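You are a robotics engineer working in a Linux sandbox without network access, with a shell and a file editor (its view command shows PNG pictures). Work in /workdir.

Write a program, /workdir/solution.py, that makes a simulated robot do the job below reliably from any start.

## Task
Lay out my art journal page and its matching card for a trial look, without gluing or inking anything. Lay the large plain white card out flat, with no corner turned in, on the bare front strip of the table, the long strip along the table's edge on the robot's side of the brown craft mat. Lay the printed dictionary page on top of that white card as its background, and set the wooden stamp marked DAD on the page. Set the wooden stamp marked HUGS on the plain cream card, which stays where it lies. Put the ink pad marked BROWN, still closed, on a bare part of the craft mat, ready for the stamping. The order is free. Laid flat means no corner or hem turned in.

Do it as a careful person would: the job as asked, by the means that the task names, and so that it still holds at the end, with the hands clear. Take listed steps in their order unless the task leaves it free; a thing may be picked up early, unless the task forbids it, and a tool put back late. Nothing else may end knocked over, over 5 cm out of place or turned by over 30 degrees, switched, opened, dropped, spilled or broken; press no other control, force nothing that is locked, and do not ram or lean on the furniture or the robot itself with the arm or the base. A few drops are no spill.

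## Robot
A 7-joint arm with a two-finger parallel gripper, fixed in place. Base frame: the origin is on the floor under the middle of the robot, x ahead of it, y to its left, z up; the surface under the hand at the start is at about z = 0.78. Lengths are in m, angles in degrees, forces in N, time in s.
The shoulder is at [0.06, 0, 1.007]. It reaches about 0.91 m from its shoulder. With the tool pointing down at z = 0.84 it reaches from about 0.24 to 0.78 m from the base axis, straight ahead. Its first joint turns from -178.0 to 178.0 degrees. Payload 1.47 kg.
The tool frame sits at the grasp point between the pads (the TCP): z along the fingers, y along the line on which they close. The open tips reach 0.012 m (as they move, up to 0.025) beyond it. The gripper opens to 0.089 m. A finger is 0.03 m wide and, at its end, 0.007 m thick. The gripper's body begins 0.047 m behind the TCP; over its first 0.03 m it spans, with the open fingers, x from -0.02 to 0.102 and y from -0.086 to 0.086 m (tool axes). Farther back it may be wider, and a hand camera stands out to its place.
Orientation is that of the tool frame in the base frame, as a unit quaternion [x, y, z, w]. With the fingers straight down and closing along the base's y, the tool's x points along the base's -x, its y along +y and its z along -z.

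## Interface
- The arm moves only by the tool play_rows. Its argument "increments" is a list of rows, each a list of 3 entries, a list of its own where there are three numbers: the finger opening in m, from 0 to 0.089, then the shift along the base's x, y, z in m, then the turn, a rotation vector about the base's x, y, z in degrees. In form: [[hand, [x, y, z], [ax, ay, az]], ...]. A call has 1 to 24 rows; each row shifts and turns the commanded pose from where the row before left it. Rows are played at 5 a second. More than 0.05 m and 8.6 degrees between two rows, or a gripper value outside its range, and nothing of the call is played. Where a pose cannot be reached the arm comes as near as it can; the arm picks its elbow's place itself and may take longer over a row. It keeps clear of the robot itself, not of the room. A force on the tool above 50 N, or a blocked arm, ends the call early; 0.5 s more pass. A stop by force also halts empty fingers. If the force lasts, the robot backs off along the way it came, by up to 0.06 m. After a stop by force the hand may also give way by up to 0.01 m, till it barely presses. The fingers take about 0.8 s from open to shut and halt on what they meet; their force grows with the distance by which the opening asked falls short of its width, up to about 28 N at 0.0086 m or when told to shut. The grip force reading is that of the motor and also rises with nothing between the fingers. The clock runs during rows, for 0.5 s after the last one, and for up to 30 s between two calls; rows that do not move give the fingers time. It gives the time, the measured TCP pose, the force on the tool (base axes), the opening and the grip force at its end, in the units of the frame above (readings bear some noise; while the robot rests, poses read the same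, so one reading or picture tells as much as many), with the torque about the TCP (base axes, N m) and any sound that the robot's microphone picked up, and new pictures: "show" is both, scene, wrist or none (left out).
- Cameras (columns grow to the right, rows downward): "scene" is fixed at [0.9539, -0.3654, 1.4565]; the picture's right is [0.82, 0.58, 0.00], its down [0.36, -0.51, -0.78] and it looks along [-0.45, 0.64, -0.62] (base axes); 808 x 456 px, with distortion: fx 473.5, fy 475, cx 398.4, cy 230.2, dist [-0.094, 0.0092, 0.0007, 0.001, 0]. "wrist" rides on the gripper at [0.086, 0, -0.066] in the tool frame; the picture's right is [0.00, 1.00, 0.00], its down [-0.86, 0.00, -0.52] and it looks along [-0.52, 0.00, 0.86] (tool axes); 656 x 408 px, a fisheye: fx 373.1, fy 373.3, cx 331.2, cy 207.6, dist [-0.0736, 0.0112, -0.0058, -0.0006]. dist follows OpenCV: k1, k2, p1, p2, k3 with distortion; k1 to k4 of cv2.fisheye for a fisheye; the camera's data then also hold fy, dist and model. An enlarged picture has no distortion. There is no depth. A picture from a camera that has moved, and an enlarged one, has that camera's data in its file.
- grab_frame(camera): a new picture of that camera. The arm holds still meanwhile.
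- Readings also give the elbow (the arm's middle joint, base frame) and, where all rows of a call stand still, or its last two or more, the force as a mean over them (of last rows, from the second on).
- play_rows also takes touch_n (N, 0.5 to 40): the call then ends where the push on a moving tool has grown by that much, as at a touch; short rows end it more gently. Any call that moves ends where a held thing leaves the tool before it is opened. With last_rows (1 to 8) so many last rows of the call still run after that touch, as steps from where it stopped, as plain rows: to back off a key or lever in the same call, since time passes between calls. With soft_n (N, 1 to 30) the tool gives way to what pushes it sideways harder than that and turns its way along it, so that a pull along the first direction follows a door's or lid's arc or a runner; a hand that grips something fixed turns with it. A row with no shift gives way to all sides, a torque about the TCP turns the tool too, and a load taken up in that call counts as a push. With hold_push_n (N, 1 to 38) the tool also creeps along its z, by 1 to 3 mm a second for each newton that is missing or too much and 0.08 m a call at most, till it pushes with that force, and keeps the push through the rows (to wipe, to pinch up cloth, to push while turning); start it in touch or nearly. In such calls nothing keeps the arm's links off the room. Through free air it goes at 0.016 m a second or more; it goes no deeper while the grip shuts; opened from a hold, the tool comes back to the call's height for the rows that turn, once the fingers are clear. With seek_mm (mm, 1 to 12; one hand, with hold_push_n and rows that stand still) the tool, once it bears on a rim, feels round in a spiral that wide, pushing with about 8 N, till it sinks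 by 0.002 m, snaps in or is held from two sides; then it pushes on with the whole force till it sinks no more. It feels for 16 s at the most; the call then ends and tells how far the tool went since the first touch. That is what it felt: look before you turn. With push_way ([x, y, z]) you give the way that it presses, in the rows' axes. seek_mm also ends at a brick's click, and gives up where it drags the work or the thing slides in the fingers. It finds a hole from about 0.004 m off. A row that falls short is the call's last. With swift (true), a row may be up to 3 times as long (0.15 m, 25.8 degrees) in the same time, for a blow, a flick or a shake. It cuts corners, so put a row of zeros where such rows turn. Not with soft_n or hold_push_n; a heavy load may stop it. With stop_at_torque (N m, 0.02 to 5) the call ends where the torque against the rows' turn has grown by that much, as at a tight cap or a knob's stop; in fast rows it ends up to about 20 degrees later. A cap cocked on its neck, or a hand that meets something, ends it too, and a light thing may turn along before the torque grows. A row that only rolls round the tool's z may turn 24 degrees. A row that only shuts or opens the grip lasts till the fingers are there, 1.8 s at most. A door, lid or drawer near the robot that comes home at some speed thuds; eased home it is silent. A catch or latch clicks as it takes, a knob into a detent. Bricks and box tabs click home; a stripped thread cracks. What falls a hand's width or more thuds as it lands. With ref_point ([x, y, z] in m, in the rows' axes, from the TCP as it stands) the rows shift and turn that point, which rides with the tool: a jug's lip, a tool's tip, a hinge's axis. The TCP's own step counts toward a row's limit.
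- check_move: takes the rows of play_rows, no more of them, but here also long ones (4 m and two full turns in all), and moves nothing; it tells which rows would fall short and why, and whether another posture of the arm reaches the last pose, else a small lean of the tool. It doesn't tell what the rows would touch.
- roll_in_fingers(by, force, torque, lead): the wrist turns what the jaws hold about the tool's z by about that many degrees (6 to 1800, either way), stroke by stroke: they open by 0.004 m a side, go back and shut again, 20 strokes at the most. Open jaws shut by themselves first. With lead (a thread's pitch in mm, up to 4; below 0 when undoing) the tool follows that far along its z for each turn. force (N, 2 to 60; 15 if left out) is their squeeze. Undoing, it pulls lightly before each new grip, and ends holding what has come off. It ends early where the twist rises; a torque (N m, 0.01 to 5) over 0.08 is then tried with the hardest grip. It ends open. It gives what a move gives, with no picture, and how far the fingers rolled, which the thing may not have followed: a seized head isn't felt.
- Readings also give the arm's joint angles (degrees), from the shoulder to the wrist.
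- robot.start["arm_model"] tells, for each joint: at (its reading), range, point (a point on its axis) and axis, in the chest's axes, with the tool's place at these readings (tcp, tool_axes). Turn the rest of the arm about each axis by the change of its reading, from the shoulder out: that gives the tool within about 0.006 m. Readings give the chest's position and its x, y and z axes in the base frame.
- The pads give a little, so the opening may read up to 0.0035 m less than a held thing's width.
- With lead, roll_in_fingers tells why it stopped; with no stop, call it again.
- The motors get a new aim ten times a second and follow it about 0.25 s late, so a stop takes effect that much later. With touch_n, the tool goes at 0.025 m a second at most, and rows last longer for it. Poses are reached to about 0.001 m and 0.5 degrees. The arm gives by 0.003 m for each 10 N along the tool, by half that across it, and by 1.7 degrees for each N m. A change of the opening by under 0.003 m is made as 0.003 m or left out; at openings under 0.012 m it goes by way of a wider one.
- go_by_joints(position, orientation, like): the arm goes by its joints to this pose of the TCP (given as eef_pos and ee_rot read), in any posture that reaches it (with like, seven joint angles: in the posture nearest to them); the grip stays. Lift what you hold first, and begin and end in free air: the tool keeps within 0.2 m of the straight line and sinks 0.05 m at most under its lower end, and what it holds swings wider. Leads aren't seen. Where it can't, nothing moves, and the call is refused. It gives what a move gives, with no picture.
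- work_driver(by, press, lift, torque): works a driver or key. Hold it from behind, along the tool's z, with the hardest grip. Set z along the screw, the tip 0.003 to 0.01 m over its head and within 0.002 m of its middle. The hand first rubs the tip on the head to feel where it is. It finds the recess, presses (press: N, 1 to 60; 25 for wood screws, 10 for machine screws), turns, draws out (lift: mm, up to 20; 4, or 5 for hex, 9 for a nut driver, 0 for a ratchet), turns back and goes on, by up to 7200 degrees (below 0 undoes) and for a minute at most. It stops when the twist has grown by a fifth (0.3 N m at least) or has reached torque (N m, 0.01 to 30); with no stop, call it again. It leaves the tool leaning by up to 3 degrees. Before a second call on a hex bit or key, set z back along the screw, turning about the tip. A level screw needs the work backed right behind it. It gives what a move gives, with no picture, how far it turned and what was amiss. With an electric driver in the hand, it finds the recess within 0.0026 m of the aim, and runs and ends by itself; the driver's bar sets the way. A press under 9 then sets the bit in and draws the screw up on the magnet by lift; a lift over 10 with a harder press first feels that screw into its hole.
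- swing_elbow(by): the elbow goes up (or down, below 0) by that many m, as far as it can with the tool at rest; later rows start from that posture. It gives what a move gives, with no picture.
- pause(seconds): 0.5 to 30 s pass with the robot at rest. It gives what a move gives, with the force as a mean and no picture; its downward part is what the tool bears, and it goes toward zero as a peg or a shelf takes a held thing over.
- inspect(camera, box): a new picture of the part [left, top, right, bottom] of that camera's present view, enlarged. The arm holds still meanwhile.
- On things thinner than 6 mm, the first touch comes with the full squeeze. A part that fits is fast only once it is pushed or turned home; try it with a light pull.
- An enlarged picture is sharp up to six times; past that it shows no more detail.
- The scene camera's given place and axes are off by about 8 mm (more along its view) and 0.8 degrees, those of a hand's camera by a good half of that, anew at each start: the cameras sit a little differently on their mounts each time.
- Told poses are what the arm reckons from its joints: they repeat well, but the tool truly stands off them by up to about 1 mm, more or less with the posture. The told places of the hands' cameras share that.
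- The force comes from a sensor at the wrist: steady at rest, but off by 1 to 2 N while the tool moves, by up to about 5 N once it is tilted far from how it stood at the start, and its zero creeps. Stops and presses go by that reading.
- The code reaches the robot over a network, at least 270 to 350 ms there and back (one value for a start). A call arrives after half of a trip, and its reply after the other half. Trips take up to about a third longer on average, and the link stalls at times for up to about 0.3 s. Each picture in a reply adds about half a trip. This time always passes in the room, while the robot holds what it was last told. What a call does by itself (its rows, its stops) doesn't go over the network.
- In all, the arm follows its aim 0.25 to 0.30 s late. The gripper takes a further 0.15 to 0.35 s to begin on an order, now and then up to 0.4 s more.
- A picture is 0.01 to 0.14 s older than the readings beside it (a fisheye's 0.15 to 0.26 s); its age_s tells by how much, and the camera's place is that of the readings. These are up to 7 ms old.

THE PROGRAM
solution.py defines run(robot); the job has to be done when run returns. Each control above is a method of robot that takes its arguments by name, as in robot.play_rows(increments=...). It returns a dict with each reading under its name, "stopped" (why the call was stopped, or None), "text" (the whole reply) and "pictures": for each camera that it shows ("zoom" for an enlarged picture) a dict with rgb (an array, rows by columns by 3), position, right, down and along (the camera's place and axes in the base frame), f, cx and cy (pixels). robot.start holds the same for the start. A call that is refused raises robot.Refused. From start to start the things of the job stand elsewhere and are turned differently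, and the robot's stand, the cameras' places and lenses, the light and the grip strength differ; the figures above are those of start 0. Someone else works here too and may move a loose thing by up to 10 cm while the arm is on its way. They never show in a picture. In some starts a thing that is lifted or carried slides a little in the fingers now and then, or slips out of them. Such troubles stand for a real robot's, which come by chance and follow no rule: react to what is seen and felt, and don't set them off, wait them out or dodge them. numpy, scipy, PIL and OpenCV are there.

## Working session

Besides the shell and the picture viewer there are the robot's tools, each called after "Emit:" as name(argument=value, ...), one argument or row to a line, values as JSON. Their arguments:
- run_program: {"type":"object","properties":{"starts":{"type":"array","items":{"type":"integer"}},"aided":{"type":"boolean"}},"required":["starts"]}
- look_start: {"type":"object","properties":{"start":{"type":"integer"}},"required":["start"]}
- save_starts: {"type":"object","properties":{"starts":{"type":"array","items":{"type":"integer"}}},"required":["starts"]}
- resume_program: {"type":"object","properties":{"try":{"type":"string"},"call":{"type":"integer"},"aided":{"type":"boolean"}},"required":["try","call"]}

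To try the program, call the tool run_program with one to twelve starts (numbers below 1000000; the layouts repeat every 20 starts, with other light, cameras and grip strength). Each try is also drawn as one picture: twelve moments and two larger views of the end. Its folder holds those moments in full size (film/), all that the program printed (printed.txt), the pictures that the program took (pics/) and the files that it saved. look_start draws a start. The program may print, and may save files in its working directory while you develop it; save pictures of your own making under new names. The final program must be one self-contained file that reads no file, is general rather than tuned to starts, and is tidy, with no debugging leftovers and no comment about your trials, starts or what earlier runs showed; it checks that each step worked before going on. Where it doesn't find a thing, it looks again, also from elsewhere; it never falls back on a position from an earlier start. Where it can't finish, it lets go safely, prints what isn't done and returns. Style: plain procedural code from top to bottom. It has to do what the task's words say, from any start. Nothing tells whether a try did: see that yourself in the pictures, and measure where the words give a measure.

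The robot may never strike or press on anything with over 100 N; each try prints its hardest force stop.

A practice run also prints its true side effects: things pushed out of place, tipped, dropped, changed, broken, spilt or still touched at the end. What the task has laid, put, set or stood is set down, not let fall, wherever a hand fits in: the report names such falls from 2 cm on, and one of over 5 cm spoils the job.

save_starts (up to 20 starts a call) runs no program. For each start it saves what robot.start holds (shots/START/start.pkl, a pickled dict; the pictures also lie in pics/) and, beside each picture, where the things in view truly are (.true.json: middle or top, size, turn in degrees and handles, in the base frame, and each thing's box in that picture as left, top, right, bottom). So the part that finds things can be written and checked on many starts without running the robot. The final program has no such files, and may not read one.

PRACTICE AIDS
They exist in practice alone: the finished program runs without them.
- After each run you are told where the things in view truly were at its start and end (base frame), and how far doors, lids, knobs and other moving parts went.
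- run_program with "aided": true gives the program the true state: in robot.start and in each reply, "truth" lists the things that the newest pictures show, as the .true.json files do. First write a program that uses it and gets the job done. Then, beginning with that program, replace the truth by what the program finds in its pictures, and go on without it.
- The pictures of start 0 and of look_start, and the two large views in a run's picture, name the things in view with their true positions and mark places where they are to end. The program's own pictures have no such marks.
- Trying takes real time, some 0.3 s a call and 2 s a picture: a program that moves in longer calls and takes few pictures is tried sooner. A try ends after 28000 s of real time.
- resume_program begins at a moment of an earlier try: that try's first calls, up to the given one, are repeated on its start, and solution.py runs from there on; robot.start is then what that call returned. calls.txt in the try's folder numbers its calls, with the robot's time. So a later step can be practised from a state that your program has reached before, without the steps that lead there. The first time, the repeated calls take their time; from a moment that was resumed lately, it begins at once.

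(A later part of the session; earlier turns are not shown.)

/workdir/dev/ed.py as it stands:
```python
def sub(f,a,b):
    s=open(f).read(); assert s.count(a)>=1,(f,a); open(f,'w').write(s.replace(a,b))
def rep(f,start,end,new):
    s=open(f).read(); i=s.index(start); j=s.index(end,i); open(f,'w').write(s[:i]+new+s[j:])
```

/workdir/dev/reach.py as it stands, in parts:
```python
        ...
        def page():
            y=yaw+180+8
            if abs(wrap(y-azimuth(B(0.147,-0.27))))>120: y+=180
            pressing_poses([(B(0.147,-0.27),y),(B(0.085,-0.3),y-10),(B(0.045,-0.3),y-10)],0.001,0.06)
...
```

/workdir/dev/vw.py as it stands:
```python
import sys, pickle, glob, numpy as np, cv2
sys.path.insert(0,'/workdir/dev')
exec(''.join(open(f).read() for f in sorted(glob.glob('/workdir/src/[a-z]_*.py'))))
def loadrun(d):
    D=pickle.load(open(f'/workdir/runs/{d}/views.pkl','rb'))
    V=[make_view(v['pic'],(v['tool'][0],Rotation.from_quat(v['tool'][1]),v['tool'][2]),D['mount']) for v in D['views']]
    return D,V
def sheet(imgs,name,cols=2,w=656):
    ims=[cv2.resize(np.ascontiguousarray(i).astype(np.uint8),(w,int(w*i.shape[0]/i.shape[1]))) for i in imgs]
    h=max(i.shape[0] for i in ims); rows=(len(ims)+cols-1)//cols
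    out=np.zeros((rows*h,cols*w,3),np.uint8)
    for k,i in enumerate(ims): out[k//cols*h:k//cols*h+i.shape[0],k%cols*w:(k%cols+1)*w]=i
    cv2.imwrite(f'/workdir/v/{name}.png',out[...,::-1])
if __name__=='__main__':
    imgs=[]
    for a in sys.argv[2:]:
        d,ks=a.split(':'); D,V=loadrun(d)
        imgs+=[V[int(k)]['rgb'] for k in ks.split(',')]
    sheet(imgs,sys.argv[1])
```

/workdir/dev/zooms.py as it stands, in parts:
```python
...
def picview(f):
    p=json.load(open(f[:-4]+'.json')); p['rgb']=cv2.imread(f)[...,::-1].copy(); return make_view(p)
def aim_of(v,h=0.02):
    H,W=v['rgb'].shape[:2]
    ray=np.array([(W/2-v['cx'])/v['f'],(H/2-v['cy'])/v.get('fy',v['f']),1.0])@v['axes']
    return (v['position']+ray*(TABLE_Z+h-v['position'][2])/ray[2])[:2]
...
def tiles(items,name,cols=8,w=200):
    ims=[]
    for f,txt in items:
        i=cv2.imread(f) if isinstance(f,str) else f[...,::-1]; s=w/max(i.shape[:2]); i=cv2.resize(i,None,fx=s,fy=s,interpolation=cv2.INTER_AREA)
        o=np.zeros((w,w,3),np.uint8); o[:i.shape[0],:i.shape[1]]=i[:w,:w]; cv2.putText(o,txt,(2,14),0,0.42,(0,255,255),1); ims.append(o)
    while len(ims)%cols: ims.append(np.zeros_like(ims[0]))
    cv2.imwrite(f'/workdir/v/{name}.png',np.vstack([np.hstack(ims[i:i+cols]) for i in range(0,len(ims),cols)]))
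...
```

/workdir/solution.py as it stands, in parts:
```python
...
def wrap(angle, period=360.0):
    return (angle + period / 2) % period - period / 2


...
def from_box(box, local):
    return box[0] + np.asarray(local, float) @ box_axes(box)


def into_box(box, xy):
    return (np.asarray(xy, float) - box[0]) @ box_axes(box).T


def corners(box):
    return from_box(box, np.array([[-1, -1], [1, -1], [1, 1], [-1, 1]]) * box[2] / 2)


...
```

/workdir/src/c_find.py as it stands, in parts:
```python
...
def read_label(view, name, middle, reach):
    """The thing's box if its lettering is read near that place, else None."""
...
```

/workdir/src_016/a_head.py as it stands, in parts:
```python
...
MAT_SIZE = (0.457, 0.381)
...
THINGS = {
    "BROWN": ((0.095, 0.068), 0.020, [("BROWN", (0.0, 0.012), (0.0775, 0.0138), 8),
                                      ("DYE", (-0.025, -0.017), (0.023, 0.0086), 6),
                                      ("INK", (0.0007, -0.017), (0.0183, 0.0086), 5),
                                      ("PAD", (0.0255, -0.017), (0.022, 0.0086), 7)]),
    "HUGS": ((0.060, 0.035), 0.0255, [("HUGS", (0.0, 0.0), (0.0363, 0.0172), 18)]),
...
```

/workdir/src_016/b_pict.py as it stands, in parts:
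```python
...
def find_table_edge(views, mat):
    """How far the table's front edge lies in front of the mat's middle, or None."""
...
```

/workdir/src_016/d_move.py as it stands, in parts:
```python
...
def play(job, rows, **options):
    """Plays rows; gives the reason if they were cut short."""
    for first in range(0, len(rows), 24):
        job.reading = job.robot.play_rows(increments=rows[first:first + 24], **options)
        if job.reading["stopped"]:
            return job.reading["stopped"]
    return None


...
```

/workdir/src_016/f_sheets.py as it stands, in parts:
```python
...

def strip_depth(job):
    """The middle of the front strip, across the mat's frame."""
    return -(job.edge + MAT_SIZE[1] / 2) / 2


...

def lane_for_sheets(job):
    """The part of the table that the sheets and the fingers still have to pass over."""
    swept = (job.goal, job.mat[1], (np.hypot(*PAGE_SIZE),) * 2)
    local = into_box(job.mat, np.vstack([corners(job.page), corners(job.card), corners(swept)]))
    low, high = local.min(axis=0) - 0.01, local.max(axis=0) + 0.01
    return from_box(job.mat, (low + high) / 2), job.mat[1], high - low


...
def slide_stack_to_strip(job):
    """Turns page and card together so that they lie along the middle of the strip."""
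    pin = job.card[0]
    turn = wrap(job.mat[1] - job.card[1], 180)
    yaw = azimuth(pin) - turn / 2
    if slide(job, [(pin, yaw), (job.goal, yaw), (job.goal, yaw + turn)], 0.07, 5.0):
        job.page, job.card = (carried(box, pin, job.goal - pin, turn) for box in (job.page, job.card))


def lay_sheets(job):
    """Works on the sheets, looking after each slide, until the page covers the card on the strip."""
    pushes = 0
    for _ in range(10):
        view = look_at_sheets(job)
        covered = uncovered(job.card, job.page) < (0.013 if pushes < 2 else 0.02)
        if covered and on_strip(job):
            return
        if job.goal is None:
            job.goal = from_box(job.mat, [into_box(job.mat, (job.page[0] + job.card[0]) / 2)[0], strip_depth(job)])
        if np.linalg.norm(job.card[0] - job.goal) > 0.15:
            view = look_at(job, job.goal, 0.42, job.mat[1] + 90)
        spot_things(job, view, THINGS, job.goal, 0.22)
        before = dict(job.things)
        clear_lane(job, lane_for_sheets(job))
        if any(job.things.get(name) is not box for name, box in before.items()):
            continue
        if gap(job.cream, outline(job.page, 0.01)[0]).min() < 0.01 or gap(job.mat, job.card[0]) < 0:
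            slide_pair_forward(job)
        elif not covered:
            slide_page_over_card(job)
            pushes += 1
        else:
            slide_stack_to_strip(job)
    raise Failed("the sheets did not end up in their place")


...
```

View /workdir/v/ends.png

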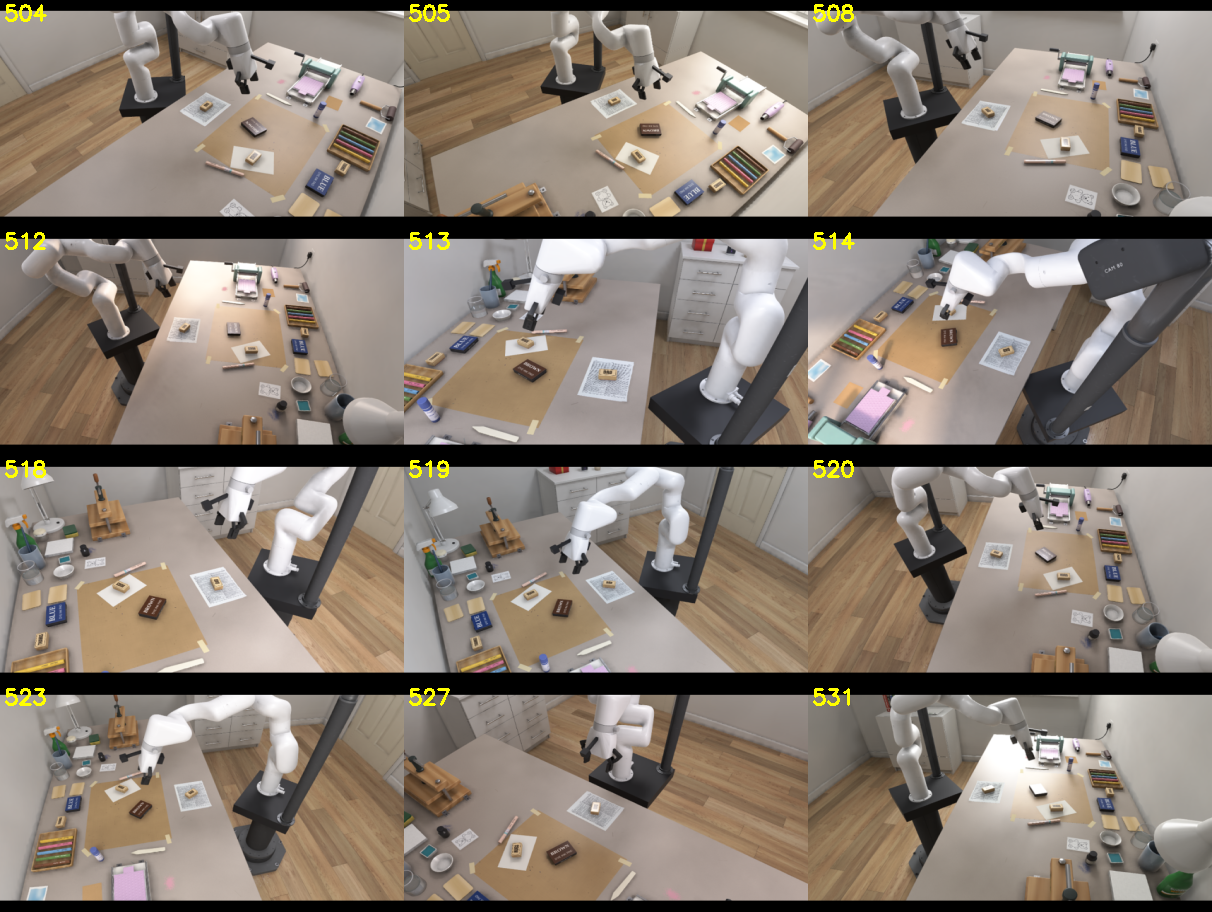

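```bash
cd /workdir && cat > dev/ends.py <<'EOF'
exec(open('/workdir/dev/zooms.py').read())
items=[]
for d in sorted(glob.glob(f'/workdir/runs/{sys.argv[1]}_start*')):
    got={}
    for f in sorted(glob.glob(d+'/pics/*_zoom.png'))[::-1][:12]:
        v=picview(f); x=aim_of(v)
        for n in THINGS:
            if n not in got and read_label(v,n,x,0.035) is not None: got[n]=f
        if len(got)==3: break
    items+=[(got[n],d[-3:]) for n in ('DAD','HUGS','BROWN') if n in got]
tiles(items,'ends',9,130)
EOF
python3 dev/ends.py 016; python3 - <<'EOF'
exec(open('/workdir/dev/zooms.py').read())
fs=sorted(glob.glob('/workdir/runs/016_start504/pics/*_wrist.png')); print([f.split('/')[-1][:3] for f in fs])
print(open('/workdir/runs/016_start504/printed.txt').read())
EOF
```

```text
['000', '002', '006', '014', '022', '028', '035', '039', '043', '047', '055', '067', '081', '093', '102', '114', '118', '120', '136', '145', '149', '151', '160', '164', '168', '170', '174', '178', '180', '194', '197', '199', '213', '216', '224', '228']
The trial layout is done.
```

View /workdir/v/ends.png

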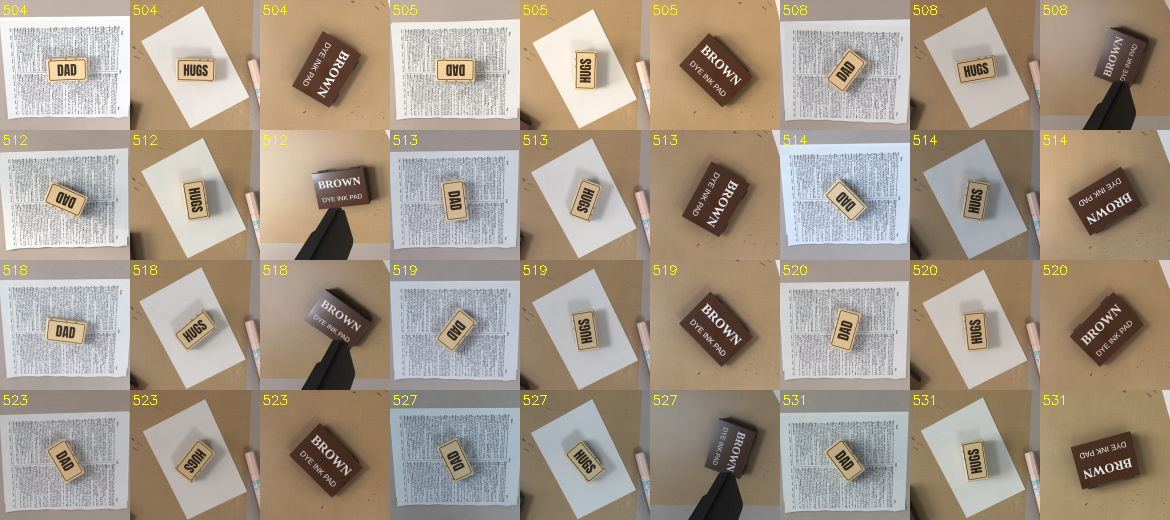

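```bash
cd /workdir && python3 - <<'EOF'
exec(open('/workdir/dev/zooms.py').read())
P='/workdir/runs/016_start504/pics/%s_wrist.png'
V=[picview(P%k) for k in ['002','006','014','022','028','035','039']]
mat=(np.array([0.438,0.552]),-45.0,MAT_SIZE)
print('edge',find_table_edge(V,mat))
for d in sorted(glob.glob('runs/01[45]*/trace.txt')):
    print([l.split()[-1] for l in open(d) if 'find_table_edge' in l][0],end=' ')
sheet([picview(P%k)['rgb'] for k in ['002','028','114','118','120','136']],'m',3,400)
EOF
```

```text
edge 0.4680000000000001
0.469 0.469 0.469 0.471 0.469 0.469 0.47 0.469 0.47 0.469 0.47 0.469 0.469 0.469 0.469 0.469 0.47 0.469 
```

View /workdir/v/m.png

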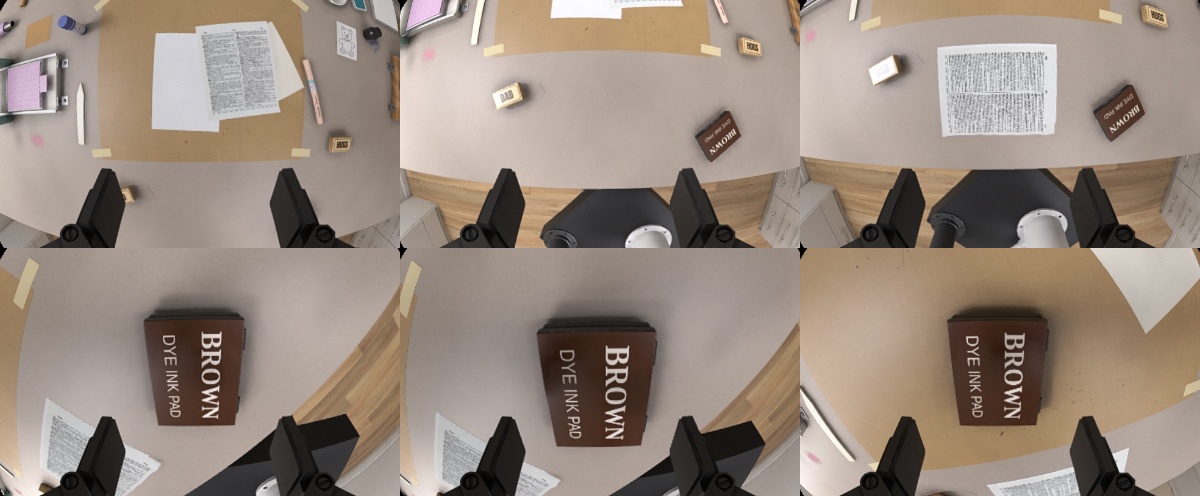

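```bash
cd /workdir && cat > /tmp/e5.py <<'EOF'
exec(open('dev/ed.py').read())
f='src/f_sheets.py'
rep(f,'def strip_depth','def lane_for_sheets','''def strip_limits(job):
    """Across the mat's frame: the front strip, short of the table's edge and of the mat's taped corners."""
    return 0.035 - job.edge, -MAT_SIZE[1] / 2 - 0.055


def on_strip(job):
    """Whether the page lies well within the front strip, and so the card that it covers."""
    near, far = strip_limits(job)
    across = into_box(job.mat, corners(job.page))[:, 1]
    return near < across.min() and across.max() < far


''')
sub(f,'''    pin = job.card[0]
    turn = wrap(job.mat[1] - job.card[1], 180)
''','''    pin = job.page[0]
    turn = wrap(job.mat[1] - job.page[1], 180)
''')
sub(f,'''            job.goal = from_box(job.mat, [into_box(job.mat, (job.page[0] + job.card[0]) / 2)[0], strip_depth(job)])
''','''            along = into_box(job.mat, (job.page[0] + job.card[0]) / 2)[0]
            job.goal = from_box(job.mat, [along, np.mean(strip_limits(job))])
''')
sub('src/d_move.py','''        if job.reading["stopped"]:
            return job.reading["stopped"]
''','''        stop = job.reading["stopped"]
        if stop and job.held is not None and "left the tool" in stop:
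            print(f"{job.held} slipped out of the fingers.")
        if stop:
            return stop
''')
EOF
python3 /tmp/e5.py && ./build.sh final && awk 'length>120' solution.py; grep -n "strip_depth" solution.py; sed -n 1,40p dev/reach.py | cut -c1-170
```

```text
1273 solution.py
import glob,numpy as np,collections
exec(''.join(open(f).read() for f in sorted(glob.glob('/workdir/src/[a-z]_*.py'))))
rng=np.random.default_rng(0)
for yaw in (-45,-90,0,-135):
  for v in (-0.65,-0.7,-0.75,-0.8,-0.85):
    row=[]
    for u in (-0.07,-0.02,0.03,0.08,0.13):
        mat=(-from_box((np.zeros(2),yaw),[u,v]),yaw,MAT_SIZE)
        job=SimpleNamespace(mat=mat,clutter=[],things={},edge=0.47)
        B=lambda a,b:from_box(mat,[a,b]); bad=[]
        def T(tag,f):
            try: f()
            except Failed as e: bad.append(tag)
        T('wp',lambda:viewing_pose(B(0,-0.04),SURVEY_HEIGHT,yaw+90))
        for i,(p,h,t) in enumerate(SURVEY): T('s%d'%i,lambda:viewing_pose(B(*p),h,yaw+90+t))
        T('ls',lambda:viewing_pose(B(0,0),0.37,yaw+90)); T('ls2',lambda:viewing_pose(B(0.02,-0.33),0.37,yaw+90))
        T('cream',lambda:viewing_pose(B(0.14,0.02),0.34,yaw+90))
        T('pair',lambda:pressing_poses([(B(0.025,-0.02),yaw+90),(B(0.025,-0.3),yaw+90)],0.001,0.004))
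        def page():
            y=yaw+180+8
            if abs(wrap(y-azimuth(B(0.147,-0.27))))>120: y+=180
            pressing_poses([(B(0.147,-0.27),y),(B(0.085,-0.3),y-10),(B(0.045,-0.3),y-10)],0.001,0.06)
        T('page',page)
        def stack():
            y=azimuth(B(-0.03,-0.3))+43.5
            pressing_poses([(B(-0.03,-0.3),y),(B(0.024,-0.33),y),(B(0.024,-0.33),y-87)],0.001,0.07)
        T('stack',stack)
        def grip(name,p,t):
            job.things={name:(B(*p),rng.uniform(0,360),THINGS[name][0])}; plan_grip(job,name,B(*t))
        T('hugs',lambda:grip('HUGS',(0.35,-0.2),(0.14,0.02)))
        T('dad',lambda:grip('DAD',(-0.2,-0.3),(0.024,-0.33)))
        T('pad',lambda:grip('BROWN',(0.3,-0.3),(-0.01,-0.07)))
        row.append('/'.join(bad) or 'ok')
    print(yaw,v,row)
```

```bash
cd /workdir && sed -i 's/B(0.024,-0.33)/B(0.024,-0.34)/g; s/(0.024,-0.33))/(0.024,-0.34))/' dev/reach.py && python3 dev/reach.py | head -5; rm -rf src_017; cp -r src src_017
```

```text
Traceback (most recent call last):
  File "/workdir/dev/reach.py", line 30, in <module>
    T('hugs',lambda:grip('HUGS',(0.35,-0.2),(0.14,0.02)))
    ~^^^^^^^^^^^^^^^^^^^^^^^^^^^^^^^^^^^^^^^^^^^^^^^^^^^^
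  File "/workdir/dev/reach.py", line 12, in T
    try: f()
         ~^^
  File "/workdir/dev/reach.py", line 30, in <lambda>
    T('hugs',lambda:grip('HUGS',(0.35,-0.2),(0.14,0.02)))
                    ~~~~^^^^^^^^^^^^^^^^^^^^^^^^^^^^^^^^
  File "/workdir/dev/reach.py", line 29, in grip
    job.things={name:(B(*p),rng.uniform(0,360),THINGS[name][0])}; plan_grip(job,name,B(*t))
                                                                  ~~~~~~~~~^^^^^^^^^^^^^^^^
  File "<string>", line 832, in plan_grip
  File "<string>", line 815, in times_missed
AttributeError: 'types.SimpleNamespace' object has no attribute 'missed'
```

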